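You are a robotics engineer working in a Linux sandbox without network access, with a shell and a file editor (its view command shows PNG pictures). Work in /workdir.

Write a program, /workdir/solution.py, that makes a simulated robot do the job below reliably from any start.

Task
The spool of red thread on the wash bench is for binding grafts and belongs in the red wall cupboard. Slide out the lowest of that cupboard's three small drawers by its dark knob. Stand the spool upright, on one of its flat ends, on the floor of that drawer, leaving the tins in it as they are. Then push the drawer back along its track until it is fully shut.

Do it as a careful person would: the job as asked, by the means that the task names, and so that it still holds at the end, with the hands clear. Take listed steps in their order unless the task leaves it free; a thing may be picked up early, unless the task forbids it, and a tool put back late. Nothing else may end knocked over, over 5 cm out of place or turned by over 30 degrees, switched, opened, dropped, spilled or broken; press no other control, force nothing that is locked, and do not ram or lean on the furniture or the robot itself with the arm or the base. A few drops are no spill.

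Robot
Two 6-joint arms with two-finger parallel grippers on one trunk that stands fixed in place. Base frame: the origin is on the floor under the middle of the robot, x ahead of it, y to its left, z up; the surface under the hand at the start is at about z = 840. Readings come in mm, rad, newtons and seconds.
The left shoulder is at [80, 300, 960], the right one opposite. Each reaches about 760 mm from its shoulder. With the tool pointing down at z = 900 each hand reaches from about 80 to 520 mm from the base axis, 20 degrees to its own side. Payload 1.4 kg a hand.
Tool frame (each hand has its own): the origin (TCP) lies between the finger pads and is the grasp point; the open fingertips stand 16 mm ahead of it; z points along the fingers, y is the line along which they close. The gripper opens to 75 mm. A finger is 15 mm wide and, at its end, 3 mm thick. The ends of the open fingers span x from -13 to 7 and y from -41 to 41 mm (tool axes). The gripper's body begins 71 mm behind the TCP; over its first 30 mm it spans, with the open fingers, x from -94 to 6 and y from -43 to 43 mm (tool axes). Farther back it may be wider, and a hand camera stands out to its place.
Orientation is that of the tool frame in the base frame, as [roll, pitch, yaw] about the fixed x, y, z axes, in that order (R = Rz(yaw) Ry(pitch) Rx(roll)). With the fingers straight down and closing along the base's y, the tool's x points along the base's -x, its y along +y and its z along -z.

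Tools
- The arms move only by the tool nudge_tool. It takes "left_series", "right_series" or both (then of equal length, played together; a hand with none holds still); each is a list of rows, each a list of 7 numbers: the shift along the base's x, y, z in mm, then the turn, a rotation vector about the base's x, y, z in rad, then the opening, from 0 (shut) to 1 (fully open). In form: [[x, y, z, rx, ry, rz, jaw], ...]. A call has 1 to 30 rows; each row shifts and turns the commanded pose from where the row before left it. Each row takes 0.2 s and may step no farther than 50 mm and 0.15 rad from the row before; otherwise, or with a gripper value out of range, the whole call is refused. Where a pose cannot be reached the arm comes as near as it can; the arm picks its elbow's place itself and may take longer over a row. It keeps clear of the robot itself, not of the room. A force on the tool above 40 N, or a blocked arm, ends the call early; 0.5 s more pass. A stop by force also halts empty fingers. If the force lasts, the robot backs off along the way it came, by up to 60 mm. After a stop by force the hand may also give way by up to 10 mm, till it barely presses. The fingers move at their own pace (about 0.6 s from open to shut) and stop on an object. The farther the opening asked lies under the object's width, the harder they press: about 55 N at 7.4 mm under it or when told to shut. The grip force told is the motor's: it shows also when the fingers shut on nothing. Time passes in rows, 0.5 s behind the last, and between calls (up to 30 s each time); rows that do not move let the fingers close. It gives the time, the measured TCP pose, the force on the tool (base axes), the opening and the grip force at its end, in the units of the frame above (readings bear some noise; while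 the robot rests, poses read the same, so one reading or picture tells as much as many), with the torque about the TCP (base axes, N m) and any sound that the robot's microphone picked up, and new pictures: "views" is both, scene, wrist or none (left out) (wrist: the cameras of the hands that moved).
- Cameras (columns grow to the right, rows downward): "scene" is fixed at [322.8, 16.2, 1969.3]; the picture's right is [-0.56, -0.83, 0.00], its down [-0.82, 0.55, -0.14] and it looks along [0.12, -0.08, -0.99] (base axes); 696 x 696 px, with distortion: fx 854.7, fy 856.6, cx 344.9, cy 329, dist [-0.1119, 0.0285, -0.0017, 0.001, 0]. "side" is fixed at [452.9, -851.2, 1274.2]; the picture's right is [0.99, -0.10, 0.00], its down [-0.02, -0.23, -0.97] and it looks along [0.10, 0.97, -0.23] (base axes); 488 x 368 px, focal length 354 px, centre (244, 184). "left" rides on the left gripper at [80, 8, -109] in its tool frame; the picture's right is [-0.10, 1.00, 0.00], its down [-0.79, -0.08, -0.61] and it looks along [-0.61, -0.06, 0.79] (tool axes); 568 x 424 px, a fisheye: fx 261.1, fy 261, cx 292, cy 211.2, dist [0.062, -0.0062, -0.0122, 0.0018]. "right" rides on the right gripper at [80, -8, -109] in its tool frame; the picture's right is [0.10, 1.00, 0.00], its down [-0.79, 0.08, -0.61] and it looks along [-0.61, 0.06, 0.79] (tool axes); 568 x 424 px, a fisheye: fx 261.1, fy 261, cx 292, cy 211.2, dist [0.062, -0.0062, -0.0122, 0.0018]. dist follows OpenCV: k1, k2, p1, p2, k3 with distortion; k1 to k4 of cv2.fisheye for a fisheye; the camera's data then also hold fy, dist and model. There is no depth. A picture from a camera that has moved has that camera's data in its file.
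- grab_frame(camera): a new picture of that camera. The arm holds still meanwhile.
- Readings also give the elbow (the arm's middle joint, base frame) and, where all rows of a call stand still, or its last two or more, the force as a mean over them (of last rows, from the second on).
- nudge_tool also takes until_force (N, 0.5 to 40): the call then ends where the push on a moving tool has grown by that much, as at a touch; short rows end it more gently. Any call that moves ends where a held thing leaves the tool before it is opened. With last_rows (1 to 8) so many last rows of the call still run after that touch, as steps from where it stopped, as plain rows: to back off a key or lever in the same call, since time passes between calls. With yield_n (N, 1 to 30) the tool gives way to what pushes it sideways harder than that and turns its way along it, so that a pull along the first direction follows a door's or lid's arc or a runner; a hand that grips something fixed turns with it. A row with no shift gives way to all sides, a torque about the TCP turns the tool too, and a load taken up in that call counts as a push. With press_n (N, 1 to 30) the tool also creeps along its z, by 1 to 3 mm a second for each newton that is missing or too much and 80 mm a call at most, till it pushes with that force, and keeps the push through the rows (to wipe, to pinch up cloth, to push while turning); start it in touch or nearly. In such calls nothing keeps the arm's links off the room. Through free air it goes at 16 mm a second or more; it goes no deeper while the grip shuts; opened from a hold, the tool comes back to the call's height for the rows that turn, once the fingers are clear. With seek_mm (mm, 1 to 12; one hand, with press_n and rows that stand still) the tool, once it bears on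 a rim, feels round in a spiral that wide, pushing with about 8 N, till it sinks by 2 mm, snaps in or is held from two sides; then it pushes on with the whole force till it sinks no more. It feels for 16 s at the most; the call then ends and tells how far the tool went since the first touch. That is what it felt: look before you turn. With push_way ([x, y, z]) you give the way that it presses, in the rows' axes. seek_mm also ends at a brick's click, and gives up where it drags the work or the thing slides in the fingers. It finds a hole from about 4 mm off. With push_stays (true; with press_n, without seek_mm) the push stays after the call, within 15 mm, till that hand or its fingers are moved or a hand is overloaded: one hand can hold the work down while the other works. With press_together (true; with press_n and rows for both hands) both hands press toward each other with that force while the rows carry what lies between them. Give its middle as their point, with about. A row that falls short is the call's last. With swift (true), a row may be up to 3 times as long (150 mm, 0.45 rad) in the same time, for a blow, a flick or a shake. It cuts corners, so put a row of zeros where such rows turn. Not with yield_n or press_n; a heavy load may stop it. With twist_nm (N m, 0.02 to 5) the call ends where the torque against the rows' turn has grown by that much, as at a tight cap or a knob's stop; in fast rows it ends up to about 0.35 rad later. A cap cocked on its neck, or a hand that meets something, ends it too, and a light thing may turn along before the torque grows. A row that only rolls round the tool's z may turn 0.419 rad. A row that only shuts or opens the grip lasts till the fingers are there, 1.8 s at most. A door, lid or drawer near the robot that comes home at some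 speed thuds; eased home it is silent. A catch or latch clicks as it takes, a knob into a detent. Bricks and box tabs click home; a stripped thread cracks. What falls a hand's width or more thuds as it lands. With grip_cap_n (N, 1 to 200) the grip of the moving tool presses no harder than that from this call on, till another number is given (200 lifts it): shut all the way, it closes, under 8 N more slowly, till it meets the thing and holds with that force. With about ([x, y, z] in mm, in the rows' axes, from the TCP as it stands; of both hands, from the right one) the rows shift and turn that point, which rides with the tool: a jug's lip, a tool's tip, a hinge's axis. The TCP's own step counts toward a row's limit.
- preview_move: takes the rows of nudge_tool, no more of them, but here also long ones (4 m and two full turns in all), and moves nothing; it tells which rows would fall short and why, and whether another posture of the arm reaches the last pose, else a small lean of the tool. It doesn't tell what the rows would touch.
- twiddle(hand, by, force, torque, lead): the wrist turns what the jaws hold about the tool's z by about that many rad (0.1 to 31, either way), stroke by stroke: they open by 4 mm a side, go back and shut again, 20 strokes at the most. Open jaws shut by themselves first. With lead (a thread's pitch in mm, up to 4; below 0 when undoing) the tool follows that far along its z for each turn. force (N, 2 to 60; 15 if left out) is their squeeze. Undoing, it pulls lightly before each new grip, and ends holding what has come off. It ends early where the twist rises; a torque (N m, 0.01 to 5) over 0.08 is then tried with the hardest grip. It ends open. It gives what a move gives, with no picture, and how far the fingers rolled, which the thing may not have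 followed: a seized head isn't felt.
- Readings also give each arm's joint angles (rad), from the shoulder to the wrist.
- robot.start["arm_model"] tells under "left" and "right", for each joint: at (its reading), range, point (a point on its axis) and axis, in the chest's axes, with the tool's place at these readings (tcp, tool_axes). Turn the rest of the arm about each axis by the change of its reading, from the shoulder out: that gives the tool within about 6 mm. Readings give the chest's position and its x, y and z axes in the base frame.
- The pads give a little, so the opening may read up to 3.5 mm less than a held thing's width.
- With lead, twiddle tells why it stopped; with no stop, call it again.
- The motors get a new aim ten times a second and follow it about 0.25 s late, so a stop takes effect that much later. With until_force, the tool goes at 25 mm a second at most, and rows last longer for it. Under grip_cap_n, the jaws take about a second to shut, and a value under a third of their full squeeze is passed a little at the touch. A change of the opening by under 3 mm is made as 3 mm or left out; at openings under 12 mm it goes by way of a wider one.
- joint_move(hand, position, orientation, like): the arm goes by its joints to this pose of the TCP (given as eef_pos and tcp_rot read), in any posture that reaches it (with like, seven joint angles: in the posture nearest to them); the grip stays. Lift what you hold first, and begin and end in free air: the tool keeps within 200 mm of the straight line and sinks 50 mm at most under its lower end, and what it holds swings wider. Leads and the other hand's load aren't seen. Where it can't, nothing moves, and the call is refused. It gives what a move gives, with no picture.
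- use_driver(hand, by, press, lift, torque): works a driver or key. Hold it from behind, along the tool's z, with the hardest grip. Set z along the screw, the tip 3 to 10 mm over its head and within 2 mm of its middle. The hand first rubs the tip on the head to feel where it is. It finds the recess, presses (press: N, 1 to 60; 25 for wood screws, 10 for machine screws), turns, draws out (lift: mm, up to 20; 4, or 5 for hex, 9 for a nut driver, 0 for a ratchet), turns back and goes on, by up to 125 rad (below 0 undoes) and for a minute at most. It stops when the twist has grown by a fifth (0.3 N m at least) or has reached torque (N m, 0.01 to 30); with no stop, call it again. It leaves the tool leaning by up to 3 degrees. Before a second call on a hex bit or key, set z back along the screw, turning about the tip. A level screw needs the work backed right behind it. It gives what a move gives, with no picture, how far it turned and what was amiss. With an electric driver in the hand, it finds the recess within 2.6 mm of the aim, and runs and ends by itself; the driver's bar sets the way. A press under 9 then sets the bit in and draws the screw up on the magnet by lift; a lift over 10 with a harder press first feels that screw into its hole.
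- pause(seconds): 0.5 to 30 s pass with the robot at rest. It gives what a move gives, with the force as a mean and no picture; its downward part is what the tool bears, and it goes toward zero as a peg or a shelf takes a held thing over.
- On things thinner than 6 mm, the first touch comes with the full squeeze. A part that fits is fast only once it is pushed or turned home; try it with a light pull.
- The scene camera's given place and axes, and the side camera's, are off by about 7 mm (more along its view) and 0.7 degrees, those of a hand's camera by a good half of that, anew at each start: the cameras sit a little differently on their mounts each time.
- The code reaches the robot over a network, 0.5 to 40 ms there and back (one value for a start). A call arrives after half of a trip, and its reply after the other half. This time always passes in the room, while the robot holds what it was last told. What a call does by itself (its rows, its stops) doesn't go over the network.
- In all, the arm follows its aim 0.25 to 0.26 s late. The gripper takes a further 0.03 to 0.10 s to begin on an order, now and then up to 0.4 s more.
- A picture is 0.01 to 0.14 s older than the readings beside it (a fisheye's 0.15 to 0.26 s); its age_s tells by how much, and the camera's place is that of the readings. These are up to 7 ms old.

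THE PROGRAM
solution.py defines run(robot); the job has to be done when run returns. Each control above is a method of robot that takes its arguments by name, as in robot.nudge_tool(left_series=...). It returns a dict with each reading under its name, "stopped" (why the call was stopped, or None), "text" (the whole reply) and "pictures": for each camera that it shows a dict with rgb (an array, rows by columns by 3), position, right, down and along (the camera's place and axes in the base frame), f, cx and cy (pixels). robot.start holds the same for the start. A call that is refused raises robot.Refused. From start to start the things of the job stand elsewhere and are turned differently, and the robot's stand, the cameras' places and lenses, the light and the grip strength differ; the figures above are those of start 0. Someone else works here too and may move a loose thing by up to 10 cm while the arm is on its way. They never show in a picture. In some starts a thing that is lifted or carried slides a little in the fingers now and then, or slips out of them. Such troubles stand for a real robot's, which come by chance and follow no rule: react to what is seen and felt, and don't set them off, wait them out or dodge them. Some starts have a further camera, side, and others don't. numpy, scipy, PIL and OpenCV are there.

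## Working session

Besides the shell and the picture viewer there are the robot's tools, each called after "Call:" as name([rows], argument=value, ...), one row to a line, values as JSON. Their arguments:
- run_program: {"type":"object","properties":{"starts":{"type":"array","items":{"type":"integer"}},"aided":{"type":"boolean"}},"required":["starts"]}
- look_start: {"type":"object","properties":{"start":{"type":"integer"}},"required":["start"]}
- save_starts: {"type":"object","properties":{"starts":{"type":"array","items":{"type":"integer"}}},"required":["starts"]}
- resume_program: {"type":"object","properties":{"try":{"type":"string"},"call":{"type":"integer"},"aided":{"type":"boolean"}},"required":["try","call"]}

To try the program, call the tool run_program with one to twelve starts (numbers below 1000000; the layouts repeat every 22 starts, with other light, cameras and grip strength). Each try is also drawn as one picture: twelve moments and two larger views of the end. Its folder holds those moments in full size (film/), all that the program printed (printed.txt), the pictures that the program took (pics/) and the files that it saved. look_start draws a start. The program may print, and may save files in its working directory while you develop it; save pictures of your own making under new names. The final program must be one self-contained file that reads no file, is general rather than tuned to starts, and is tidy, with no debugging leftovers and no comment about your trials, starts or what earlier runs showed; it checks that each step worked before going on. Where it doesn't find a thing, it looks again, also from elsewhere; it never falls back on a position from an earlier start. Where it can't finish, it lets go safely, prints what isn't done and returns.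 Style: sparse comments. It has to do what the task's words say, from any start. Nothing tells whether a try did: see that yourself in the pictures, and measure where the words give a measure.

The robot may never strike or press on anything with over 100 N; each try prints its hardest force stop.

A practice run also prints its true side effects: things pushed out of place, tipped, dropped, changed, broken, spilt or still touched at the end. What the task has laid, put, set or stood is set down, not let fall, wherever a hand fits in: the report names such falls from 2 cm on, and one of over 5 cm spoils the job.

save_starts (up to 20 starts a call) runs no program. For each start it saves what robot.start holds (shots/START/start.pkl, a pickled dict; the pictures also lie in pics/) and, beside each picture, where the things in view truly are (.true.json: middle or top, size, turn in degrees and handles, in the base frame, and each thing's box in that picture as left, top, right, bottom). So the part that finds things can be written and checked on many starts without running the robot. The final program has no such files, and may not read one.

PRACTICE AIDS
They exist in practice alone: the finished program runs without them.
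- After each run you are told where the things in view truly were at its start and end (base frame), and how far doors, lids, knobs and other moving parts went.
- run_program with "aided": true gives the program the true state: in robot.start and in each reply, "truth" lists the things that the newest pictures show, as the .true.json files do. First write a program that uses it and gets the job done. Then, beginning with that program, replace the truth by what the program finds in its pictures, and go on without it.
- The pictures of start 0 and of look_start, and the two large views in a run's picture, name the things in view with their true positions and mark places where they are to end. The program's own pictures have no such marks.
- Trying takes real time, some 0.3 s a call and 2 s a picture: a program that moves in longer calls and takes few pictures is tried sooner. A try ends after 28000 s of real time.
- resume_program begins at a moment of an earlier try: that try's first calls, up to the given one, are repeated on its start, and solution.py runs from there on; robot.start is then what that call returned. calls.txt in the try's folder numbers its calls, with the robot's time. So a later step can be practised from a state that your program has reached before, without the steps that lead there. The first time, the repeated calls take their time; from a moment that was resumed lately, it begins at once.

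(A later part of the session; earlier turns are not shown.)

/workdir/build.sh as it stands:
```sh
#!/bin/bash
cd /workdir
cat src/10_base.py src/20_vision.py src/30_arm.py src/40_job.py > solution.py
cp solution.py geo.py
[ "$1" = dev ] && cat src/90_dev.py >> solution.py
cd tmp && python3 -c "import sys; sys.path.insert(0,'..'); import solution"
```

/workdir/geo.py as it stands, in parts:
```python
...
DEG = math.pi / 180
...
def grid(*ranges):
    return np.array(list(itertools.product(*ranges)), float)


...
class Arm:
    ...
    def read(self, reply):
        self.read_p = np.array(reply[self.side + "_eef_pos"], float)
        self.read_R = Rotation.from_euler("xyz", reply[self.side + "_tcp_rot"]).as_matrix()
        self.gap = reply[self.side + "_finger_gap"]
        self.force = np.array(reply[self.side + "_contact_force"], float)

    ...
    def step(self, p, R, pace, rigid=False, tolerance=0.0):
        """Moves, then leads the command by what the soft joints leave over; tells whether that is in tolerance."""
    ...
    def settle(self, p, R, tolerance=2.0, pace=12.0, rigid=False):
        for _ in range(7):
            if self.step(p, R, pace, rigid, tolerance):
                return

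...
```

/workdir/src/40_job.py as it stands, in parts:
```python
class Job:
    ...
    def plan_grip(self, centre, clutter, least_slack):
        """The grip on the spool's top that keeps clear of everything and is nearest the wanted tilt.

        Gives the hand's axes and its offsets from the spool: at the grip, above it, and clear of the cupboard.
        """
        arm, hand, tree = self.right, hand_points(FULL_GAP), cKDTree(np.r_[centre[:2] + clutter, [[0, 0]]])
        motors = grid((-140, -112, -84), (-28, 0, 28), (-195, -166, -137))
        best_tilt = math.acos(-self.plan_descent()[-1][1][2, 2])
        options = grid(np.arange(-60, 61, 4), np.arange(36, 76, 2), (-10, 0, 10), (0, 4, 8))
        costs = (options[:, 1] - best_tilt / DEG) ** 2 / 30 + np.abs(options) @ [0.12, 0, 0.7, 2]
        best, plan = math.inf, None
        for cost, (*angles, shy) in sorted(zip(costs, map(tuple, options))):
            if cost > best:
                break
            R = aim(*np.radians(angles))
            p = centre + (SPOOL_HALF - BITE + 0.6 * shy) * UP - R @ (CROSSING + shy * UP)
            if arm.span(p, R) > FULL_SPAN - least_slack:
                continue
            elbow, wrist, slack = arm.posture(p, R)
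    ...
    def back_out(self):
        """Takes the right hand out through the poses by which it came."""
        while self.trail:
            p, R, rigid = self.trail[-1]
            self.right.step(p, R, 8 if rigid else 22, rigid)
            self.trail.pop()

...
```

```bash
cd /workdir && cp -r src old/src3 && python3 - <<'E'
import re
p='src/40_job.py'; s=open(p).read()
s=s.replace('''        options = grid(np.arange(-60, 61, 4), np.arange(36, 76, 2), (-10, 0, 10), (0, 4, 8))
        costs = (options[:, 1] - best_tilt / DEG) ** 2 / 30 + np.abs(options) @ [0.12, 0, 0.7, 2]
''','''        options = grid(np.arange(-60, 61, 2), np.arange(36, 76), (0, 2, 4, 6, 8))
        costs = (options[:, 1] - best_tilt / DEG) ** 2 / 30 + np.abs(options) @ [0.12, 0, 2]
''')
s=s.replace('''            self.right.step(p, R, 8 if rigid else 22, rigid)
''','''            self.right.settle(p, R, 8 if rigid else 30, 8 if rigid else 22, rigid)
''')
open(p,'w').write(s)
E
./build.sh dev && python3 t_plan.py | cut -c1-70,110-140
```

```text
head 71 0 58 h0 t52 r0 [ 1.  0. 17.] slack 124 | [-64. 113.] t72 r56 s
head 126 1 64 h2 t59 r0 [ 0.  0. 17.] slack 113 | [-57. 112.] t77 r45 
head 138 2 64 h20 t59 r0 [ 0.  0. 17.] slack 115 | [-57. 112.] t77 r45
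head 47 3 64 h8 t52 r0 [ 1.  0. 17.] slack 145 | [-56. 114.] t78 r42 s
head 127 4 64 h10 t59 r0 [ 0.  0. 17.] slack 90 | [-57. 112.] t77 r45 
head 90 5 64 h0 t52 r0 [ 1.  0. 17.] slack 113 | [-55. 114.] t78 r42 s
head 58 6 64 h-20 t59 r0 [ 0. -0. 17.] slack 58 | [-57. 112.] t77 r45 
head 108 7 64 h0 t59 r0 [ 0.  0. 17.] slack 90 | [-57. 112.] t77 r45 s
head 56 8 64 h28 t59 r0 [ 0.  0. 17.] slack 29 | [-54. 112.] t78 r40 s
head 75 9 64 h0 t59 r0 [ 0.  0. 17.] slack 127 | [-57. 112.] t77 r45 s
head 95 10 67 h0 t59 r0 [ 0.  0. 17.] slack 129 | [-47. 113.] t81 r30 
head 48 11 67 h6 t59 r0 [ 0.  0. 17.] slack 118 | [-47. 113.] t81 r29 
head 52 12 64 h0 t52 r0 [ 1.  0. 17.] slack 134 | [-55. 114.] t78 r42 
head 9 13 58 h-14 t63 r0 [-7.  2. 25.] slack 6 | [-73. 121.] t73 r65 s
head 70 14 64 h-10 t59 r0 [ 0. -0. 17.] slack 125 | [-57. 112.] t77 r4
head 120 15 64 h20 t59 r0 [ 0.  0. 17.] slack 94 | [-57. 112.] t77 r45
head 48 16 64 h0 t59 r0 [ 0.  0. 17.] slack 77 | [-57. 112.] t77 r45 s
head 53 17 72 h0 t55 r0 [-4.  0. 24.] slack 9 | [-45. 119.] t86 r20 s8
head 58 18 67 h-10 t59 r0 [ 0. -0. 17.] slack 111 | [-47. 113.] t81 r2
head 65 19 72 h4 t56 r0 [-6. -0. 26.] slack 6 | [-44. 121.] t87 r18 s8
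head 136 20 64 h0 t58 r0 [ 0.  0. 17.] slack 55 | [-54. 113.] t78 r40 
head 76 21 58 h0 t52 r0 [ 1.  0. 17.] slack 141 | [-68. 113.] t72 r60 
```

Call:
run_program(starts=[101,13,19,35,39,41,57,63,79,111,222,333], aided=true)

```text
start 101: the program ran to its end; ended at 185 s after 116 calls; force stops 0; side effects: none; picture: runs/020_start101/film.png
truly, at the start (base frame, mm): grafting drawer middle [692.0, -30.0, 1158.0], slid to 0.0 (shut 0.0, open 158.0); thread spool middle [779.0, -279.0, 862.0], turned -111.0 degrees; soap tablet middle [545.0, -300.0, 849.0], turned -90.0 degrees; well pump switch middle [476.0, 325.0, 752.0], turned to -30.0 degrees (shut -30.0, open 30.0); soap tablet middle [545.0, -355.0, 849.0], turned -78.0 degrees; priming cock middle [515.0, 432.0, 830.0], turned to -0.0 degrees (shut 0.0, open 90.0); soap tablet middle [615.0, -300.0, 849.0], turned -66.0 degrees; soap tablet middle [615.0, -355.0, 849.0], turned -54.0 degrees; peg drawer middle [523.0, -456.0, 702.0], slid to 0.0 (shut 0.0, open 360.0); dish cloth middle [440.0, -616.0, 841.0], its own corners [[308.0, -544.0, 841.0], [309.0, -548.0, 843.0], [569.0, -548.0, 843.0], [570.0, -547.0, 841.0]], 53% lying open; pot of basil middle [710.0, -521.0, 965.0], turned -90.0 degrees; hand pump lever middle [170.0, 636.0, 993.0], turned to -0.0 degrees (shut 0.0, open 35.0); suction valve middle [335.0, 600.0, 580.0], turned to 90.0 degrees (shut 0.0, open 90.0)
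truly, at the end (base frame, mm): grafting drawer middle [692.0, -30.0, 1158.0], slid to 0.0 (shut 0.0, open 158.0); thread spool middle [719.0, -125.0, 1161.0], turned -106.0 degrees; soap tablet middle [545.0, -355.0, 849.0], turned -78.0 degrees; soap tablet middle [545.0, -300.0, 849.0], turned -90.0 degrees; soap tablet middle [615.0, -355.0, 849.0], turned -54.0 degrees; soap tablet middle [615.0, -300.0, 849.0], turned -66.0 degrees; dish cloth middle [440.0, -616.0, 841.0], its own corners [[308.0, -544.0, 841.0], [309.0, -548.0, 843.0], [569.0, -548.0, 843.0], [570.0, -547.0, 841.0]], 53% lying open; well pump switch middle [476.0, 325.0, 752.0], turned to -30.0 degrees (shut -30.0, open 30.0); priming cock middle [515.0, 432.0, 830.0], turned to -0.0 degrees (shut 0.0, open 90.0); peg drawer middle [523.0, -456.0, 702.0], slid to 0.0 (shut 0.0, open 360.0); pot of basil middle [710.0, -521.0, 965.0], turned -90.0 degrees; plant tag drawer middle [692.0, -30.0, 1247.0], slid to 0.0 (shut 0.0, open 158.0); button drawer middle [736.0, -333.0, 1276.0], slid to 0.0 (shut 0.0, open 115.0); elastic drawer middle [736.0, -448.0, 1276.0], slid to 0.0 (shut 0.0, open 115.0); raffia drawer middle [692.0, -30.0, 1335.0], slid to 0.0 (shut 0.0, open 158.0)
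truly, parts that move: grafting drawer slides from 0 (shut) to 158 (open) mm: 0 at the start, 0 to 158.4 on the way, 0 at the end; well pump switch turns from -30 (shut) to 30 (open) degrees: -30 at the start, -30 to -30 on the way, -30 at the end; priming cock turns from 0 (shut) to 90 (open) degrees: -0 at the start, -0 to -0 on the way, -0 at the end; peg drawer slides from 0 (shut) to 360 (open) mm: 0 at the start, 0 to 0 on the way, 0 at the end; hand pump lever turns from 0 (shut) to 35 (open) degrees: -0 at the start, -0 to -0 on the way, -0 at the end; suction valve turns from 0 (shut) to 90 (open) degrees: 90 at the start, 90 to 90 on the way, 90 at the end; plant tag drawer slides from 0 (shut) to 158 (open) mm: 0 at the start, 0 to 0 on the way, 0 at the end; button drawer slides from 0 (shut) to 115 (open) mm: 0 at the start, 0 to 0 on the way, 0 at the end
Done: the spool stands in the lowest drawer, and the drawer is shut.

start 13: the program ran to its end; ended at 179 s after 107 calls; force stops 0; side effects: none; picture: runs/020_start13/film.png
truly, at the start (base frame, mm): grafting drawer middle [692.0, -30.0, 1158.0], slid to 0.0 (shut 0.0, open 158.0); thread spool middle [779.0, -279.0, 862.0], turned -111.0 degrees; soap tablet middle [545.0, -300.0, 849.0], turned -90.0 degrees; soap tablet middle [545.0, -355.0, 849.0], turned -78.0 degrees; well pump switch middle [476.0, 325.0, 752.0], turned to -30.0 degrees (shut -30.0, open 30.0); priming cock middle [515.0, 432.0, 830.0], turned to -0.0 degrees (shut 0.0, open 90.0); soap tablet middle [615.0, -300.0, 849.0], turned -66.0 degrees; soap tablet middle [615.0, -355.0, 849.0], turned -54.0 degrees; peg drawer middle [523.0, -456.0, 702.0], slid to 0.0 (shut 0.0, open 360.0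); dish cloth middle [440.0, -616.0, 841.0], its own corners [[308.0, -544.0, 841.0], [309.0, -548.0, 843.0], [569.0, -548.0, 843.0], [570.0, -547.0, 841.0]], 53% lying open; pot of basil middle [710.0, -521.0, 965.0], turned -90.0 degrees; hand pump lever middle [170.0, 636.0, 993.0], turned to -0.0 degrees (shut 0.0, open 35.0); suction valve middle [335.0, 600.0, 580.0], turned to 90.0 degrees (shut 0.0, open 90.0)
truly, at the end (base frame, mm): grafting drawer middle [692.0, -30.0, 1158.0], slid to 0.0 (shut 0.0, open 158.0); thread spool middle [725.0, -124.0, 1161.0], turned -97.0 degrees; soap tablet middle [545.0, -355.0, 849.0], turned -78.0 degrees; soap tablet middle [545.0, -300.0, 849.0], turned -90.0 degrees; soap tablet middle [615.0, -355.0, 849.0], turned -54.0 degrees; soap tablet middle [615.0, -300.0, 849.0], turned -66.0 degrees; dish cloth middle [440.0, -616.0, 841.0], its own corners [[308.0, -544.0, 841.0], [309.0, -548.0, 843.0], [569.0, -548.0, 843.0], [570.0, -547.0, 841.0]], 53% lying open; priming cock middle [515.0, 432.0, 830.0], turned to -0.0 degrees (shut 0.0, open 90.0); well pump switch middle [476.0, 325.0, 752.0], turned to -30.0 degrees (shut -30.0, open 30.0); peg drawer middle [523.0, -456.0, 702.0], slid to 0.0 (shut 0.0, open 360.0); pot of basil middle [710.0, -521.0, 965.0], turned -90.0 degrees; plant tag drawer middle [692.0, -30.0, 1247.0], slid to 0.0 (shut 0.0, open 158.0); button drawer middle [736.0, -333.0, 1276.0], slid to 0.0 (shut 0.0, open 115.0); elastic drawer middle [736.0, -448.0, 1276.0], slid to 0.0 (shut 0.0, open 115.0)
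truly, parts that move: grafting drawer slides from 0 (shut) to 158 (open) mm: 0 at the start, 0 to 158.4 on the way, 0 at the end; well pump switch turns from -30 (shut) to 30 (open) degrees: -30 at the start, -30 to -30 on the way, -30 at the end; priming cock turns from 0 (shut) to 90 (open) degrees: -0 at the start, -0 to -0 on the way, -0 at the end; peg drawer slides from 0 (shut) to 360 (open) mm: 0 at the start, 0 to 0 on the way, 0 at the end; hand pump lever turns from 0 (shut) to 35 (open) degrees: -0 at the start, -0 to -0 on the way, -0 at the end; suction valve turns from 0 (shut) to 90 (open) degrees: 90 at the start, 90 to 90 on the way, 90 at the end; plant tag drawer slides from 0 (shut) to 158 (open) mm: 0 at the start, 0 to 0 on the way, 0 at the end; button drawer slides from 0 (shut) to 115 (open) mm: 0 at the start, 0 to 0 on the way, 0 at the end
Done: the spool stands in the lowest drawer, and the drawer is shut.

start 19: the program ran to its end; ended at 192 s after 122 calls; force stops 0; side effects: none; picture: runs/020_start19/film.png
truly, at the start (base frame, mm): grafting drawer middle [742.0, 20.0, 1158.0], slid to 0.0 (shut 0.0, open 158.0); thread spool middle [760.0, -250.0, 862.0], turned -118.0 degrees; well pump switch middle [526.0, 375.0, 752.0], turned to -30.0 degrees (shut -30.0, open 30.0); soap tablet middle [606.0, -305.0, 849.0], turned -78.0 degrees; soap tablet middle [606.0, -250.0, 849.0], turned -90.0 degrees; priming cock middle [565.0, 482.0, 830.0], turned to -0.0 degrees (shut 0.0, open 90.0); peg drawer middle [573.0, -406.0, 702.0], slid to 0.0 (shut 0.0, open 360.0); soap tablet middle [676.0, -305.0, 849.0], turned -54.0 degrees; soap tablet middle [676.0, -250.0, 849.0], turned -66.0 degrees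; dish cloth middle [490.0, -566.0, 841.0], its own corners [[358.0, -494.0, 841.0], [359.0, -498.0, 843.0], [619.0, -498.0, 843.0], [620.0, -497.0, 841.0]], 53% lying open; pot of basil middle [760.0, -471.0, 965.0], turned -90.0 degrees; hand pump lever middle [220.0, 686.0, 993.0], turned to -0.0 degrees (shut 0.0, open 35.0)
truly, at the end (base frame, mm): grafting drawer middle [742.0, 20.0, 1158.0], slid to -0.0 (shut 0.0, open 158.0); thread spool middle [764.0, -80.0, 1161.0], turned -144.0 degrees; soap tablet middle [606.0, -305.0, 849.0], turned -78.0 degrees; soap tablet middle [606.0, -250.0, 849.0], turned -90.0 degrees; dish cloth middle [490.0, -566.0, 841.0], its own corners [[358.0, -494.0, 841.0], [359.0, -498.0, 843.0], [619.0, -498.0, 843.0], [620.0, -497.0, 841.0]], 53% lying open; soap tablet middle [676.0, -305.0, 849.0], turned -54.0 degrees; soap tablet middle [676.0, -250.0, 849.0], turned -66.0 degrees; peg drawer middle [573.0, -406.0, 702.0], slid to 0.0 (shut 0.0, open 360.0); well pump switch middle [526.0, 375.0, 752.0], turned to -30.0 degrees (shut -30.0, open 30.0); plant tag drawer middle [742.0, 20.0, 1247.0], slid to 0.0 (shut 0.0, open 158.0); pot of basil middle [760.0, -471.0, 965.0], turned -90.0 degrees; priming cock middle [565.0, 482.0, 830.0], turned to -0.0 degrees (shut 0.0, open 90.0)
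truly, parts that move: grafting drawer slides from 0 (shut) to 158 (open) mm: 0 at the start, 0 to 158.4 on the way, -0 at the end; well pump switch turns from -30 (shut) to 30 (open) degrees: -30 at the start, -30 to -30 on the way, -30 at the end; priming cock turns from 0 (shut) to 90 (open) degrees: -0 at the start, -0 to -0 on the way, -0 at the end; peg drawer slides from 0 (shut) to 360 (open) mm: 0 at the start, 0 to 0 on the way, 0 at the end; hand pump lever turns from 0 (shut) to 35 (open) degrees: -0 at the start, -0 to -0 on the way, -0 at the end; plant tag drawer slides from 0 (shut) to 158 (open) mm: 0 at the start, 0 to 0 on the way, 0 at the end; raffia drawer slides from 0 (shut) to 158 (open) mm: 0 at the start, 0 to 0 on the way, 0 at the end; button drawer slides from 0 (shut) to 115 (open) mm: 0 at the start, 0 to 0 on the way, 0 at the end
Done: the spool stands in the lowest drawer, and the drawer is shut.

start 35: the program ran to its end; ended at 182 s after 112 calls; force stops 0; side effects: none; picture: runs/020_start35/film.png
truly, at the start (base frame, mm): grafting drawer middle [692.0, -30.0, 1158.0], slid to 0.0 (shut 0.0, open 158.0); thread spool middle [779.0, -279.0, 862.0], turned -111.0 degrees; soap tablet middle [545.0, -300.0, 849.0], turned -90.0 degrees; soap tablet middle [545.0, -355.0, 849.0], turned -78.0 degrees; well pump switch middle [476.0, 325.0, 752.0], turned to -30.0 degrees (shut -30.0, open 30.0); priming cock middle [515.0, 432.0, 830.0], turned to -0.0 degrees (shut 0.0, open 90.0); soap tablet middle [615.0, -300.0, 849.0], turned -66.0 degrees; soap tablet middle [615.0, -355.0, 849.0], turned -54.0 degrees; peg drawer middle [523.0, -456.0, 702.0], slid to 0.0 (shut 0.0, open 360.0); dish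 cloth middle [440.0, -616.0, 841.0], its own corners [[308.0, -544.0, 841.0], [309.0, -548.0, 843.0], [569.0, -548.0, 843.0], [570.0, -547.0, 841.0]], 53% lying open; pot of basil middle [710.0, -521.0, 965.0], turned -90.0 degrees; hand pump lever middle [170.0, 636.0, 993.0], turned to -0.0 degrees (shut 0.0, open 35.0); suction valve middle [335.0, 600.0, 580.0], turned to 90.0 degrees (shut 0.0, open 90.0)
truly, at the end (base frame, mm): grafting drawer middle [692.0, -30.0, 1158.0], slid to 0.0 (shut 0.0, open 158.0); thread spool middle [719.0, -125.0, 1161.0], turned -100.0 degrees; soap tablet middle [545.0, -355.0, 849.0], turned -78.0 degrees; soap tablet middle [545.0, -300.0, 849.0], turned -90.0 degrees; soap tablet middle [615.0, -355.0, 849.0], turned -54.0 degrees; soap tablet middle [615.0, -300.0, 849.0], turned -66.0 degrees; dish cloth middle [440.0, -616.0, 841.0], its own corners [[308.0, -544.0, 841.0], [309.0, -548.0, 843.0], [569.0, -548.0, 843.0], [570.0, -547.0, 841.0]], 53% lying open; well pump switch middle [476.0, 325.0, 752.0], turned to -30.0 degrees (shut -30.0, open 30.0); priming cock middle [515.0, 432.0, 830.0], turned to -0.0 degrees (shut 0.0, open 90.0); pot of basil middle [710.0, -521.0, 965.0], turned -90.0 degrees; plant tag drawer middle [692.0, -30.0, 1247.0], slid to 0.0 (shut 0.0, open 158.0); button drawer middle [736.0, -333.0, 1276.0], slid to 0.0 (shut 0.0, open 115.0); elastic drawer middle [736.0, -448.0, 1276.0], slid to 0.0 (shut 0.0, open 115.0); raffia drawer middle [692.0, -30.0, 1335.0], slid to 0.0 (shut 0.0, open 158.0)
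truly, parts that move: grafting drawer slides from 0 (shut) to 158 (open) mm: 0 at the start, 0 to 158.4 on the way, 0 at the end; well pump switch turns from -30 (shut) to 30 (open) degrees: -30 at the start, -30 to -30 on the way, -30 at the end; priming cock turns from 0 (shut) to 90 (open) degrees: -0 at the start, -0 to -0 on the way, -0 at the end; peg drawer slides from 0 (shut) to 360 (open) mm: 0 at the start, 0 to 0 on the way, 0 at the end; hand pump lever turns from 0 (shut) to 35 (open) degrees: -0 at the start, -0 to -0 on the way, -0 at the end; suction valve turns from 0 (shut) to 90 (open) degrees: 90 at the start, 90 to 90 on the way, 90 at the end; plant tag drawer slides from 0 (shut) to 158 (open) mm: 0 at the start, 0 to 0 on the way, 0 at the end; button drawer slides from 0 (shut) to 115 (open) mm: 0 at the start, 0 to 0 on the way, 0 at the end
Done: the spool stands in the lowest drawer, and the drawer is shut.

start 39: the program ran to its end; ended at 186 s after 119 calls; force stops 0; side effects: none; picture: runs/020_start39/film.png
truly, at the start (base frame, mm): grafting drawer middle [742.0, 20.0, 1158.0], slid to 0.0 (shut 0.0, open 158.0); thread spool middle [750.0, -241.0, 862.0], turned -160.0 degrees; soap tablet middle [583.0, -305.0, 849.0], turned -78.0 degrees; soap tablet middle [583.0, -250.0, 849.0], turned -90.0 degrees; well pump switch middle [526.0, 375.0, 752.0], turned to -30.0 degrees (shut -30.0, open 30.0); priming cock middle [565.0, 482.0, 830.0], turned to -0.0 degrees (shut 0.0, open 90.0); soap tablet middle [653.0, -305.0, 849.0], turned -54.0 degrees; soap tablet middle [653.0, -250.0, 849.0], turned -66.0 degrees; peg drawer middle [573.0, -406.0, 702.0], slid to 0.0 (shut 0.0, open 360.0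); dish cloth middle [490.0, -566.0, 841.0], its own corners [[358.0, -494.0, 841.0], [359.0, -498.0, 843.0], [619.0, -498.0, 843.0], [620.0, -497.0, 841.0]], 53% lying open; pot of basil middle [760.0, -471.0, 965.0], turned -90.0 degrees; hand pump lever middle [220.0, 686.0, 993.0], turned to -0.0 degrees (shut 0.0, open 35.0)
truly, at the end (base frame, mm): grafting drawer middle [742.0, 20.0, 1158.0], slid to -0.0 (shut 0.0, open 158.0); thread spool middle [766.0, -77.0, 1161.0], turned -144.0 degrees; soap tablet middle [583.0, -305.0, 849.0], turned -78.0 degrees; soap tablet middle [583.0, -250.0, 849.0], turned -90.0 degrees; dish cloth middle [490.0, -566.0, 841.0], its own corners [[358.0, -494.0, 841.0], [359.0, -498.0, 843.0], [619.0, -498.0, 843.0], [620.0, -497.0, 841.0]], 53% lying open; soap tablet middle [653.0, -305.0, 849.0], turned -54.0 degrees; soap tablet middle [653.0, -250.0, 849.0], turned -66.0 degrees; peg drawer middle [573.0, -406.0, 702.0], slid to 0.0 (shut 0.0, open 360.0); well pump switch middle [526.0, 375.0, 752.0], turned to -30.0 degrees (shut -30.0, open 30.0); plant tag drawer middle [742.0, 20.0, 1247.0], slid to 0.0 (shut 0.0, open 158.0); pot of basil middle [760.0, -471.0, 965.0], turned -90.0 degrees; priming cock middle [565.0, 482.0, 830.0], turned to -0.0 degrees (shut 0.0, open 90.0)
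truly, parts that move: grafting drawer slides from 0 (shut) to 158 (open) mm: 0 at the start, 0 to 158.4 on the way, -0 at the end; well pump switch turns from -30 (shut) to 30 (open) degrees: -30 at the start, -30 to -30 on the way, -30 at the end; priming cock turns from 0 (shut) to 90 (open) degrees: -0 at the start, -0 to -0 on the way, -0 at the end; peg drawer slides from 0 (shut) to 360 (open) mm: 0 at the start, 0 to 0 on the way, 0 at the end; hand pump lever turns from 0 (shut) to 35 (open) degrees: -0 at the start, -0 to -0 on the way, -0 at the end; plant tag drawer slides from 0 (shut) to 158 (open) mm: 0 at the start, 0 to 0 on the way, 0 at the end; raffia drawer slides from 0 (shut) to 158 (open) mm: 0 at the start, 0 to 0 on the way, 0 at the end; button drawer slides from 0 (shut) to 115 (open) mm: 0 at the start, 0 to 0 on the way, 0 at the end
Done: the spool stands in the lowest drawer, and the drawer is shut.

start 41: the program ran to its end; ended at 171 s after 108 calls; force stops 0; side effects: none; picture: runs/020_start41/film.png
truly, at the start (base frame, mm): grafting drawer middle [742.0, 20.0, 1158.0], slid to 0.0 (shut 0.0, open 158.0); thread spool middle [760.0, -250.0, 862.0], turned -118.0 degrees; well pump switch middle [526.0, 375.0, 752.0], turned to -30.0 degrees (shut -30.0, open 30.0); soap tablet middle [606.0, -305.0, 849.0], turned -78.0 degrees; soap tablet middle [606.0, -250.0, 849.0], turned -90.0 degrees; priming cock middle [565.0, 482.0, 830.0], turned to -0.0 degrees (shut 0.0, open 90.0); peg drawer middle [573.0, -406.0, 702.0], slid to 0.0 (shut 0.0, open 360.0); soap tablet middle [676.0, -305.0, 849.0], turned -54.0 degrees; dish cloth middle [490.0, -566.0, 841.0], its own corners [[358.0, -494.0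, 841.0], [359.0, -498.0, 843.0], [619.0, -498.0, 843.0], [620.0, -497.0, 841.0]], 53% lying open; soap tablet middle [676.0, -250.0, 849.0], turned -66.0 degrees; pot of basil middle [760.0, -471.0, 965.0], turned -90.0 degrees; hand pump lever middle [220.0, 686.0, 993.0], turned to -0.0 degrees (shut 0.0, open 35.0)
truly, at the end (base frame, mm): grafting drawer middle [742.0, 20.0, 1158.0], slid to -0.0 (shut 0.0, open 158.0); thread spool middle [778.0, -81.0, 1161.0], turned -110.0 degrees; soap tablet middle [606.0, -305.0, 849.0], turned -78.0 degrees; soap tablet middle [606.0, -250.0, 849.0], turned -90.0 degrees; dish cloth middle [490.0, -566.0, 841.0], its own corners [[358.0, -494.0, 841.0], [359.0, -498.0, 843.0], [619.0, -498.0, 843.0], [620.0, -497.0, 841.0]], 53% lying open; soap tablet middle [676.0, -305.0, 849.0], turned -54.0 degrees; soap tablet middle [676.0, -250.0, 849.0], turned -66.0 degrees; peg drawer middle [573.0, -406.0, 702.0], slid to 0.0 (shut 0.0, open 360.0); well pump switch middle [526.0, 375.0, 752.0], turned to -30.0 degrees (shut -30.0, open 30.0); priming cock middle [565.0, 482.0, 830.0], turned to -0.0 degrees (shut 0.0, open 90.0); plant tag drawer middle [742.0, 20.0, 1247.0], slid to 0.0 (shut 0.0, open 158.0); pot of basil middle [760.0, -471.0, 965.0], turned -90.0 degrees
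truly, parts that move: grafting drawer slides from 0 (shut) to 158 (open) mm: 0 at the start, 0 to 158.4 on the way, -0 at the end; well pump switch turns from -30 (shut) to 30 (open) degrees: -30 at the start, -30 to -30 on the way, -30 at the end; priming cock turns from 0 (shut) to 90 (open) degrees: -0 at the start, -0 to -0 on the way, -0 at the end; peg drawer slides from 0 (shut) to 360 (open) mm: 0 at the start, 0 to 0 on the way, 0 at the end; hand pump lever turns from 0 (shut) to 35 (open) degrees: -0 at the start, -0 to -0 on the way, -0 at the end; plant tag drawer slides from 0 (shut) to 158 (open) mm: 0 at the start, 0 to 0 on the way, 0 at the end; raffia drawer slides from 0 (shut) to 158 (open) mm: 0 at the start, 0 to 0 on the way, 0 at the end; button drawer slides from 0 (shut) to 115 (open) mm: 0 at the start, 0 to 0 on the way, 0 at the end
Done: the spool stands in the lowest drawer, and the drawer is shut.

start 57: the program ran to its end; ended at 176 s after 107 calls; force stops 0; side effects: none; picture: runs/020_start57/film.png
truly, at the start (base frame, mm): grafting drawer middle [692.0, -30.0, 1158.0], slid to 0.0 (shut 0.0, open 158.0); thread spool middle [779.0, -279.0, 862.0], turned -111.0 degrees; soap tablet middle [545.0, -300.0, 849.0], turned -90.0 degrees; soap tablet middle [545.0, -355.0, 849.0], turned -78.0 degrees; well pump switch middle [476.0, 325.0, 752.0], turned to -30.0 degrees (shut -30.0, open 30.0); priming cock middle [515.0, 432.0, 830.0], turned to -0.0 degrees (shut 0.0, open 90.0); soap tablet middle [615.0, -300.0, 849.0], turned -66.0 degrees; soap tablet middle [615.0, -355.0, 849.0], turned -54.0 degrees; peg drawer middle [523.0, -456.0, 702.0], slid to 0.0 (shut 0.0, open 360.0); dish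 cloth middle [440.0, -616.0, 841.0], its own corners [[308.0, -544.0, 841.0], [309.0, -548.0, 843.0], [569.0, -548.0, 843.0], [570.0, -547.0, 841.0]], 53% lying open; pot of basil middle [710.0, -521.0, 965.0], turned -90.0 degrees; hand pump lever middle [170.0, 636.0, 993.0], turned to -0.0 degrees (shut 0.0, open 35.0); suction valve middle [335.0, 600.0, 580.0], turned to 90.0 degrees (shut 0.0, open 90.0)
truly, at the end (base frame, mm): grafting drawer middle [692.0, -30.0, 1158.0], slid to 0.0 (shut 0.0, open 158.0); thread spool middle [719.0, -125.0, 1161.0], turned -100.0 degrees; soap tablet middle [545.0, -355.0, 849.0], turned -78.0 degrees; soap tablet middle [545.0, -300.0, 849.0], turned -90.0 degrees; soap tablet middle [615.0, -355.0, 849.0], turned -54.0 degrees; soap tablet middle [615.0, -300.0, 849.0], turned -66.0 degrees; dish cloth middle [440.0, -616.0, 841.0], its own corners [[308.0, -544.0, 841.0], [309.0, -548.0, 843.0], [569.0, -548.0, 843.0], [570.0, -547.0, 841.0]], 53% lying open; priming cock middle [515.0, 432.0, 830.0], turned to -0.0 degrees (shut 0.0, open 90.0); well pump switch middle [476.0, 325.0, 752.0], turned to -30.0 degrees (shut -30.0, open 30.0); peg drawer middle [523.0, -456.0, 702.0], slid to 0.0 (shut 0.0, open 360.0); pot of basil middle [710.0, -521.0, 965.0], turned -90.0 degrees; plant tag drawer middle [692.0, -30.0, 1247.0], slid to 0.0 (shut 0.0, open 158.0); button drawer middle [736.0, -333.0, 1276.0], slid to 0.0 (shut 0.0, open 115.0); elastic drawer middle [736.0, -448.0, 1276.0], slid to 0.0 (shut 0.0, open 115.0); raffia drawer middle [692.0, -30.0, 1335.0], slid to 0.0 (shut 0.0, open 158.0)
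truly, parts that move: grafting drawer slides from 0 (shut) to 158 (open) mm: 0 at the start, 0 to 158.4 on the way, 0 at the end; well pump switch turns from -30 (shut) to 30 (open) degrees: -30 at the start, -30 to -30 on the way, -30 at the end; priming cock turns from 0 (shut) to 90 (open) degrees: -0 at the start, -0 to -0 on the way, -0 at the end; peg drawer slides from 0 (shut) to 360 (open) mm: 0 at the start, 0 to 0 on the way, 0 at the end; hand pump lever turns from 0 (shut) to 35 (open) degrees: -0 at the start, -0 to -0 on the way, -0 at the end; suction valve turns from 0 (shut) to 90 (open) degrees: 90 at the start, 90 to 90 on the way, 90 at the end; plant tag drawer slides from 0 (shut) to 158 (open) mm: 0 at the start, 0 to 0 on the way, 0 at the end; button drawer slides from 0 (shut) to 115 (open) mm: 0 at the start, 0 to 0 on the way, 0 at the end
Done: the spool stands in the lowest drawer, and the drawer is shut.

start 63: the program ran to its end; ended at 173 s after 105 calls; force stops 0; side effects: none; picture: runs/020_start63/film.png
truly, at the start (base frame, mm): grafting drawer middle [742.0, 20.0, 1158.0], slid to 0.0 (shut 0.0, open 158.0); thread spool middle [760.0, -250.0, 862.0], turned -118.0 degrees; well pump switch middle [526.0, 375.0, 752.0], turned to -30.0 degrees (shut -30.0, open 30.0); soap tablet middle [606.0, -305.0, 849.0], turned -78.0 degrees; soap tablet middle [606.0, -250.0, 849.0], turned -90.0 degrees; priming cock middle [565.0, 482.0, 830.0], turned to -0.0 degrees (shut 0.0, open 90.0); peg drawer middle [573.0, -406.0, 702.0], slid to 0.0 (shut 0.0, open 360.0); dish cloth middle [490.0, -566.0, 841.0], its own corners [[358.0, -494.0, 841.0], [359.0, -498.0, 843.0], [619.0, -498.0, 843.0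], [620.0, -497.0, 841.0]], 53% lying open; soap tablet middle [676.0, -305.0, 849.0], turned -54.0 degrees; soap tablet middle [676.0, -250.0, 849.0], turned -66.0 degrees; pot of basil middle [760.0, -471.0, 965.0], turned -90.0 degrees; hand pump lever middle [220.0, 686.0, 993.0], turned to -0.0 degrees (shut 0.0, open 35.0)
truly, at the end (base frame, mm): grafting drawer middle [742.0, 20.0, 1158.0], slid to -0.0 (shut 0.0, open 158.0); thread spool middle [779.0, -78.0, 1161.0], turned -109.0 degrees; soap tablet middle [606.0, -305.0, 849.0], turned -78.0 degrees; soap tablet middle [606.0, -250.0, 849.0], turned -90.0 degrees; dish cloth middle [490.0, -566.0, 841.0], its own corners [[358.0, -494.0, 841.0], [359.0, -498.0, 843.0], [619.0, -498.0, 843.0], [620.0, -497.0, 841.0]], 53% lying open; soap tablet middle [676.0, -305.0, 849.0], turned -54.0 degrees; soap tablet middle [676.0, -250.0, 849.0], turned -66.0 degrees; peg drawer middle [573.0, -406.0, 702.0], slid to 0.0 (shut 0.0, open 360.0); well pump switch middle [526.0, 375.0, 752.0], turned to -30.0 degrees (shut -30.0, open 30.0); plant tag drawer middle [742.0, 20.0, 1247.0], slid to 0.0 (shut 0.0, open 158.0); priming cock middle [565.0, 482.0, 830.0], turned to -0.0 degrees (shut 0.0, open 90.0); pot of basil middle [760.0, -471.0, 965.0], turned -90.0 degrees
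truly, parts that move: grafting drawer slides from 0 (shut) to 158 (open) mm: 0 at the start, 0 to 158.4 on the way, -0 at the end; well pump switch turns from -30 (shut) to 30 (open) degrees: -30 at the start, -30 to -30 on the way, -30 at the end; priming cock turns from 0 (shut) to 90 (open) degrees: -0 at the start, -0 to -0 on the way, -0 at the end; peg drawer slides from 0 (shut) to 360 (open) mm: 0 at the start, 0 to 0 on the way, 0 at the end; hand pump lever turns from 0 (shut) to 35 (open) degrees: -0 at the start, -0 to -0 on the way, -0 at the end; plant tag drawer slides from 0 (shut) to 158 (open) mm: 0 at the start, 0 to 0 on the way, 0 at the end; raffia drawer slides from 0 (shut) to 158 (open) mm: 0 at the start, 0 to 0 on the way, 0 at the end; button drawer slides from 0 (shut) to 115 (open) mm: 0 at the start, 0 to 0 on the way, 0 at the end
Done: the spool stands in the lowest drawer, and the drawer is shut.

start 79: the program ran to its end; ended at 178 s after 109 calls; force stops 0; side effects: none; picture: runs/020_start79/film.png
truly, at the start (base frame, mm): grafting drawer middle [692.0, -30.0, 1158.0], slid to 0.0 (shut 0.0, open 158.0); thread spool middle [779.0, -279.0, 862.0], turned -111.0 degrees; soap tablet middle [545.0, -300.0, 849.0], turned -90.0 degrees; soap tablet middle [545.0, -355.0, 849.0], turned -78.0 degrees; well pump switch middle [476.0, 325.0, 752.0], turned to -30.0 degrees (shut -30.0, open 30.0); priming cock middle [515.0, 432.0, 830.0], turned to -0.0 degrees (shut 0.0, open 90.0); soap tablet middle [615.0, -300.0, 849.0], turned -66.0 degrees; soap tablet middle [615.0, -355.0, 849.0], turned -54.0 degrees; peg drawer middle [523.0, -456.0, 702.0], slid to 0.0 (shut 0.0, open 360.0); dish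 cloth middle [440.0, -616.0, 841.0], its own corners [[308.0, -544.0, 841.0], [309.0, -548.0, 843.0], [569.0, -548.0, 843.0], [570.0, -547.0, 841.0]], 53% lying open; pot of basil middle [710.0, -521.0, 965.0], turned -90.0 degrees; hand pump lever middle [170.0, 636.0, 993.0], turned to -0.0 degrees (shut 0.0, open 35.0); suction valve middle [335.0, 600.0, 580.0], turned to 90.0 degrees (shut 0.0, open 90.0)
truly, at the end (base frame, mm): grafting drawer middle [692.0, -30.0, 1158.0], slid to 0.0 (shut 0.0, open 158.0); thread spool middle [723.0, -126.0, 1161.0], turned -98.0 degrees; soap tablet middle [545.0, -355.0, 849.0], turned -78.0 degrees; soap tablet middle [545.0, -300.0, 849.0], turned -90.0 degrees; soap tablet middle [615.0, -355.0, 849.0], turned -54.0 degrees; soap tablet middle [615.0, -300.0, 849.0], turned -66.0 degrees; dish cloth middle [440.0, -616.0, 841.0], its own corners [[308.0, -544.0, 841.0], [309.0, -548.0, 843.0], [569.0, -548.0, 843.0], [570.0, -547.0, 841.0]], 53% lying open; priming cock middle [515.0, 432.0, 830.0], turned to -0.0 degrees (shut 0.0, open 90.0); well pump switch middle [476.0, 325.0, 752.0], turned to -30.0 degrees (shut -30.0, open 30.0); peg drawer middle [523.0, -456.0, 702.0], slid to 0.0 (shut 0.0, open 360.0); pot of basil middle [710.0, -521.0, 965.0], turned -90.0 degrees; plant tag drawer middle [692.0, -30.0, 1247.0], slid to 0.0 (shut 0.0, open 158.0); button drawer middle [736.0, -333.0, 1276.0], slid to 0.0 (shut 0.0, open 115.0); elastic drawer middle [736.0, -448.0, 1276.0], slid to 0.0 (shut 0.0, open 115.0)
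truly, parts that move: grafting drawer slides from 0 (shut) to 158 (open) mm: 0 at the start, 0 to 158.4 on the way, 0 at the end; well pump switch turns from -30 (shut) to 30 (open) degrees: -30 at the start, -30 to -30 on the way, -30 at the end; priming cock turns from 0 (shut) to 90 (open) degrees: -0 at the start, -0 to -0 on the way, -0 at the end; peg drawer slides from 0 (shut) to 360 (open) mm: 0 at the start, 0 to 0 on the way, 0 at the end; hand pump lever turns from 0 (shut) to 35 (open) degrees: -0 at the start, -0 to -0 on the way, -0 at the end; suction valve turns from 0 (shut) to 90 (open) degrees: 90 at the start, 90 to 90 on the way, 90 at the end; plant tag drawer slides from 0 (shut) to 158 (open) mm: 0 at the start, 0 to 0 on the way, 0 at the end; button drawer slides from 0 (shut) to 115 (open) mm: 0 at the start, 0 to 0 on the way, 0 at the end
Done: the spool stands in the lowest drawer, and the drawer is shut.

start 111: the program ran to its end; ended at 172 s after 113 calls; force stops 0; side effects: none; picture: runs/020_start111/film.png
truly, at the start (base frame, mm): grafting drawer middle [692.0, 20.0, 1158.0], slid to 0.0 (shut 0.0, open 158.0); thread spool middle [658.0, -311.0, 862.0], turned -152.0 degrees; soap tablet middle [390.0, -317.0, 849.0], turned -90.0 degrees; soap tablet middle [460.0, -317.0, 849.0], turned -66.0 degrees; soap tablet middle [390.0, -372.0, 849.0], turned -78.0 degrees; soap tablet middle [460.0, -372.0, 849.0], turned -54.0 degrees; well pump switch middle [476.0, 375.0, 752.0], turned to -30.0 degrees (shut -30.0, open 30.0); priming cock middle [515.0, 482.0, 830.0], turned to -0.0 degrees (shut 0.0, open 90.0); peg drawer middle [523.0, -406.0, 702.0], slid to 0.0 (shut 0.0, open 360.0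); dish cloth middle [440.0, -566.0, 841.0], its own corners [[308.0, -494.0, 841.0], [309.0, -498.0, 843.0], [569.0, -498.0, 843.0], [570.0, -497.0, 841.0]], 53% lying open; pot of basil middle [710.0, -471.0, 965.0], turned -90.0 degrees
truly, at the end (base frame, mm): grafting drawer middle [692.0, 20.0, 1158.0], slid to -0.0 (shut 0.0, open 158.0); thread spool middle [715.0, -73.0, 1161.0], turned -150.0 degrees; soap tablet middle [390.0, -317.0, 849.0], turned -90.0 degrees; soap tablet middle [390.0, -372.0, 849.0], turned -78.0 degrees; soap tablet middle [460.0, -317.0, 849.0], turned -66.0 degrees; soap tablet middle [460.0, -372.0, 849.0], turned -54.0 degrees; dish cloth middle [440.0, -566.0, 841.0], its own corners [[308.0, -494.0, 841.0], [309.0, -498.0, 843.0], [569.0, -498.0, 843.0], [570.0, -497.0, 841.0]], 53% lying open; peg drawer middle [523.0, -406.0, 702.0], slid to 0.0 (shut 0.0, open 360.0); pot of basil middle [710.0, -471.0, 965.0], turned -90.0 degrees; plant tag drawer middle [692.0, 20.0, 1247.0], slid to 0.0 (shut 0.0, open 158.0); well pump switch middle [476.0, 375.0, 752.0], turned to -30.0 degrees (shut -30.0, open 30.0); priming cock middle [515.0, 482.0, 830.0], turned to -0.0 degrees (shut 0.0, open 90.0); button drawer middle [736.0, -283.0, 1276.0], slid to 0.0 (shut 0.0, open 115.0); elastic drawer middle [736.0, -398.0, 1276.0], slid to 0.0 (shut 0.0, open 115.0); raffia drawer middle [692.0, 20.0, 1335.0], slid to 0.0 (shut 0.0, open 158.0)
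truly, parts that move: grafting drawer slides from 0 (shut) to 158 (open) mm: 0 at the start, 0 to 158.4 on the way, -0 at the end; well pump switch turns from -30 (shut) to 30 (open) degrees: -30 at the start, -30 to -30 on the way, -30 at the end; priming cock turns from 0 (shut) to 90 (open) degrees: -0 at the start, -0 to -0 on the way, -0 at the end; peg drawer slides from 0 (shut) to 360 (open) mm: 0 at the start, 0 to 0 on the way, 0 at the end; plant tag drawer slides from 0 (shut) to 158 (open) mm: 0 at the start, 0 to 0 on the way, 0 at the end; raffia drawer slides from 0 (shut) to 158 (open) mm: 0 at the start, 0 to 0 on the way, 0 at the end; button drawer slides from 0 (shut) to 115 (open) mm: 0 at the start, 0 to 0 on the way, 0 at the end; elastic drawer slides from 0 (shut) to 115 (open) mm: 0 at the start, 0 to 0 on the way, 0 at the end
Done: the spool stands in the lowest drawer, and the drawer is shut.

start 222: the program ran to its end; ended at 165 s after 103 calls; force stops 0; side effects: none; picture: runs/020_start222/film.png
truly, at the start (base frame, mm): grafting drawer middle [692.0, 20.0, 1158.0], slid to 0.0 (shut 0.0, open 158.0); thread spool middle [645.0, -303.0, 862.0], turned -150.0 degrees; soap tablet middle [435.0, -305.0, 849.0], turned -78.0 degrees; soap tablet middle [435.0, -250.0, 849.0], turned -90.0 degrees; soap tablet middle [505.0, -305.0, 849.0], turned -54.0 degrees; soap tablet middle [505.0, -250.0, 849.0], turned -66.0 degrees; well pump switch middle [476.0, 375.0, 752.0], turned to -30.0 degrees (shut -30.0, open 30.0); priming cock middle [515.0, 482.0, 830.0], turned to -0.0 degrees (shut 0.0, open 90.0); peg drawer middle [523.0, -406.0, 702.0], slid to 0.0 (shut 0.0, open 360.0); dish cloth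 middle [440.0, -566.0, 841.0], its own corners [[308.0, -494.0, 841.0], [309.0, -498.0, 843.0], [569.0, -498.0, 843.0], [570.0, -497.0, 841.0]], 53% lying open; pot of basil middle [710.0, -471.0, 965.0], turned -90.0 degrees
truly, at the end (base frame, mm): grafting drawer middle [692.0, 20.0, 1158.0], slid to -0.0 (shut 0.0, open 158.0); thread spool middle [718.0, -74.0, 1161.0], turned -172.0 degrees; soap tablet middle [435.0, -305.0, 849.0], turned -78.0 degrees; soap tablet middle [435.0, -250.0, 849.0], turned -90.0 degrees; soap tablet middle [505.0, -305.0, 849.0], turned -54.0 degrees; soap tablet middle [505.0, -250.0, 849.0], turned -66.0 degrees; dish cloth middle [440.0, -566.0, 841.0], its own corners [[308.0, -494.0, 841.0], [309.0, -498.0, 843.0], [569.0, -498.0, 843.0], [570.0, -497.0, 841.0]], 53% lying open; peg drawer middle [523.0, -406.0, 702.0], slid to 0.0 (shut 0.0, open 360.0); pot of basil middle [710.0, -471.0, 965.0], turned -90.0 degrees; plant tag drawer middle [692.0, 20.0, 1247.0], slid to 0.0 (shut 0.0, open 158.0); button drawer middle [736.0, -283.0, 1276.0], slid to 0.0 (shut 0.0, open 115.0); elastic drawer middle [736.0, -398.0, 1276.0], slid to 0.0 (shut 0.0, open 115.0); raffia drawer middle [692.0, 20.0, 1335.0], slid to 0.0 (shut 0.0, open 158.0); thimble drawer middle [736.0, -513.0, 1276.0], slid to 0.0 (shut 0.0, open 115.0)
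truly, parts that move: grafting drawer slides from 0 (shut) to 158 (open) mm: 0 at the start, 0 to 158.4 on the way, -0 at the end; well pump switch turns from -30 (shut) to 30 (open) degrees: -30 at the start, -30 to -30 on the way, -30 at the end; priming cock turns from 0 (shut) to 90 (open) degrees: -0 at the start, -0 to -0 on the way, -0 at the end; peg drawer slides from 0 (shut) to 360 (open) mm: 0 at the start, 0 to 0 on the way, 0 at the end; plant tag drawer slides from 0 (shut) to 158 (open) mm: 0 at the start, 0 to 0 on the way, 0 at the end; raffia drawer slides from 0 (shut) to 158 (open) mm: 0 at the start, 0 to 0 on the way, 0 at the end; button drawer slides from 0 (shut) to 115 (open) mm: 0 at the start, 0 to 0 on the way, 0 at the end; elastic drawer slides from 0 (shut) to 115 (open) mm: 0 at the start, 0 to 0 on the way, 0 at the end
Done: the spool stands in the lowest drawer, and the drawer is shut.

start 333: the program ran to its end; ended at 169 s after 107 calls; force stops 0; side effects: none; picture: runs/020_start333/film.png
truly, at the start (base frame, mm): grafting drawer middle [692.0, 20.0, 1158.0], slid to 0.0 (shut 0.0, open 158.0); thread spool middle [590.0, -206.0, 862.0], turned -168.0 degrees; soap tablet middle [390.0, -274.0, 849.0], turned -78.0 degrees; soap tablet middle [460.0, -274.0, 849.0], turned -54.0 degrees; soap tablet middle [390.0, -219.0, 849.0], turned -90.0 degrees; soap tablet middle [460.0, -219.0, 849.0], turned -66.0 degrees; well pump switch middle [476.0, 375.0, 752.0], turned to -30.0 degrees (shut -30.0, open 30.0); priming cock middle [515.0, 482.0, 830.0], turned to -0.0 degrees (shut 0.0, open 90.0); peg drawer middle [523.0, -406.0, 702.0], slid to 0.0 (shut 0.0, open 360.0); dish cloth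 middle [440.0, -566.0, 841.0], its own corners [[308.0, -494.0, 841.0], [309.0, -498.0, 843.0], [569.0, -498.0, 843.0], [570.0, -497.0, 841.0]], 53% lying open; pot of basil middle [710.0, -471.0, 965.0], turned -90.0 degrees
truly, at the end (base frame, mm): grafting drawer middle [692.0, 20.0, 1158.0], slid to -0.0 (shut 0.0, open 158.0); thread spool middle [721.0, -73.0, 1161.0], turned 179.0 degrees; soap tablet middle [390.0, -274.0, 849.0], turned -78.0 degrees; soap tablet middle [460.0, -274.0, 849.0], turned -54.0 degrees; soap tablet middle [390.0, -219.0, 849.0], turned -90.0 degrees; soap tablet middle [460.0, -219.0, 849.0], turned -66.0 degrees; dish cloth middle [440.0, -566.0, 841.0], its own corners [[308.0, -494.0, 841.0], [309.0, -498.0, 843.0], [569.0, -498.0, 843.0], [570.0, -497.0, 841.0]], 53% lying open; peg drawer middle [523.0, -406.0, 702.0], slid to 0.0 (shut 0.0, open 360.0); pot of basil middle [710.0, -471.0, 965.0], turned -90.0 degrees; plant tag drawer middle [692.0, 20.0, 1247.0], slid to 0.0 (shut 0.0, open 158.0); well pump switch middle [476.0, 375.0, 752.0], turned to -30.0 degrees (shut -30.0, open 30.0); priming cock middle [515.0, 482.0, 830.0], turned to -0.0 degrees (shut 0.0, open 90.0); button drawer middle [736.0, -283.0, 1276.0], slid to 0.0 (shut 0.0, open 115.0); elastic drawer middle [736.0, -398.0, 1276.0], slid to 0.0 (shut 0.0, open 115.0); raffia drawer middle [692.0, 20.0, 1335.0], slid to 0.0 (shut 0.0, open 158.0); thimble drawer middle [736.0, -513.0, 1276.0], slid to 0.0 (shut 0.0, open 115.0)
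truly, parts that move: grafting drawer slides from 0 (shut) to 158 (open) mm: 0 at the start, 0 to 158.4 on the way, -0 at the end; well pump switch turns from -30 (shut) to 30 (open) degrees: -30 at the start, -30 to -30 on the way, -30 at the end; priming cock turns from 0 (shut) to 90 (open) degrees: -0 at the start, -0 to -0 on the way, -0 at the end; peg drawer slides from 0 (shut) to 360 (open) mm: 0 at the start, 0 to 0 on the way, 0 at the end; plant tag drawer slides from 0 (shut) to 158 (open) mm: 0 at the start, 0 to 0 on the way, 0 at the end; raffia drawer slides from 0 (shut) to 158 (open) mm: 0 at the start, 0 to 0 on the way, 0 at the end; button drawer slides from 0 (shut) to 115 (open) mm: 0 at the start, 0 to 0 on the way, 0 at the end; elastic drawer slides from 0 (shut) to 115 (open) mm: 0 at the start, 0 to 0 on the way, 0 at the end
Done: the spool stands in the lowest drawer, and the drawer is shut.
```

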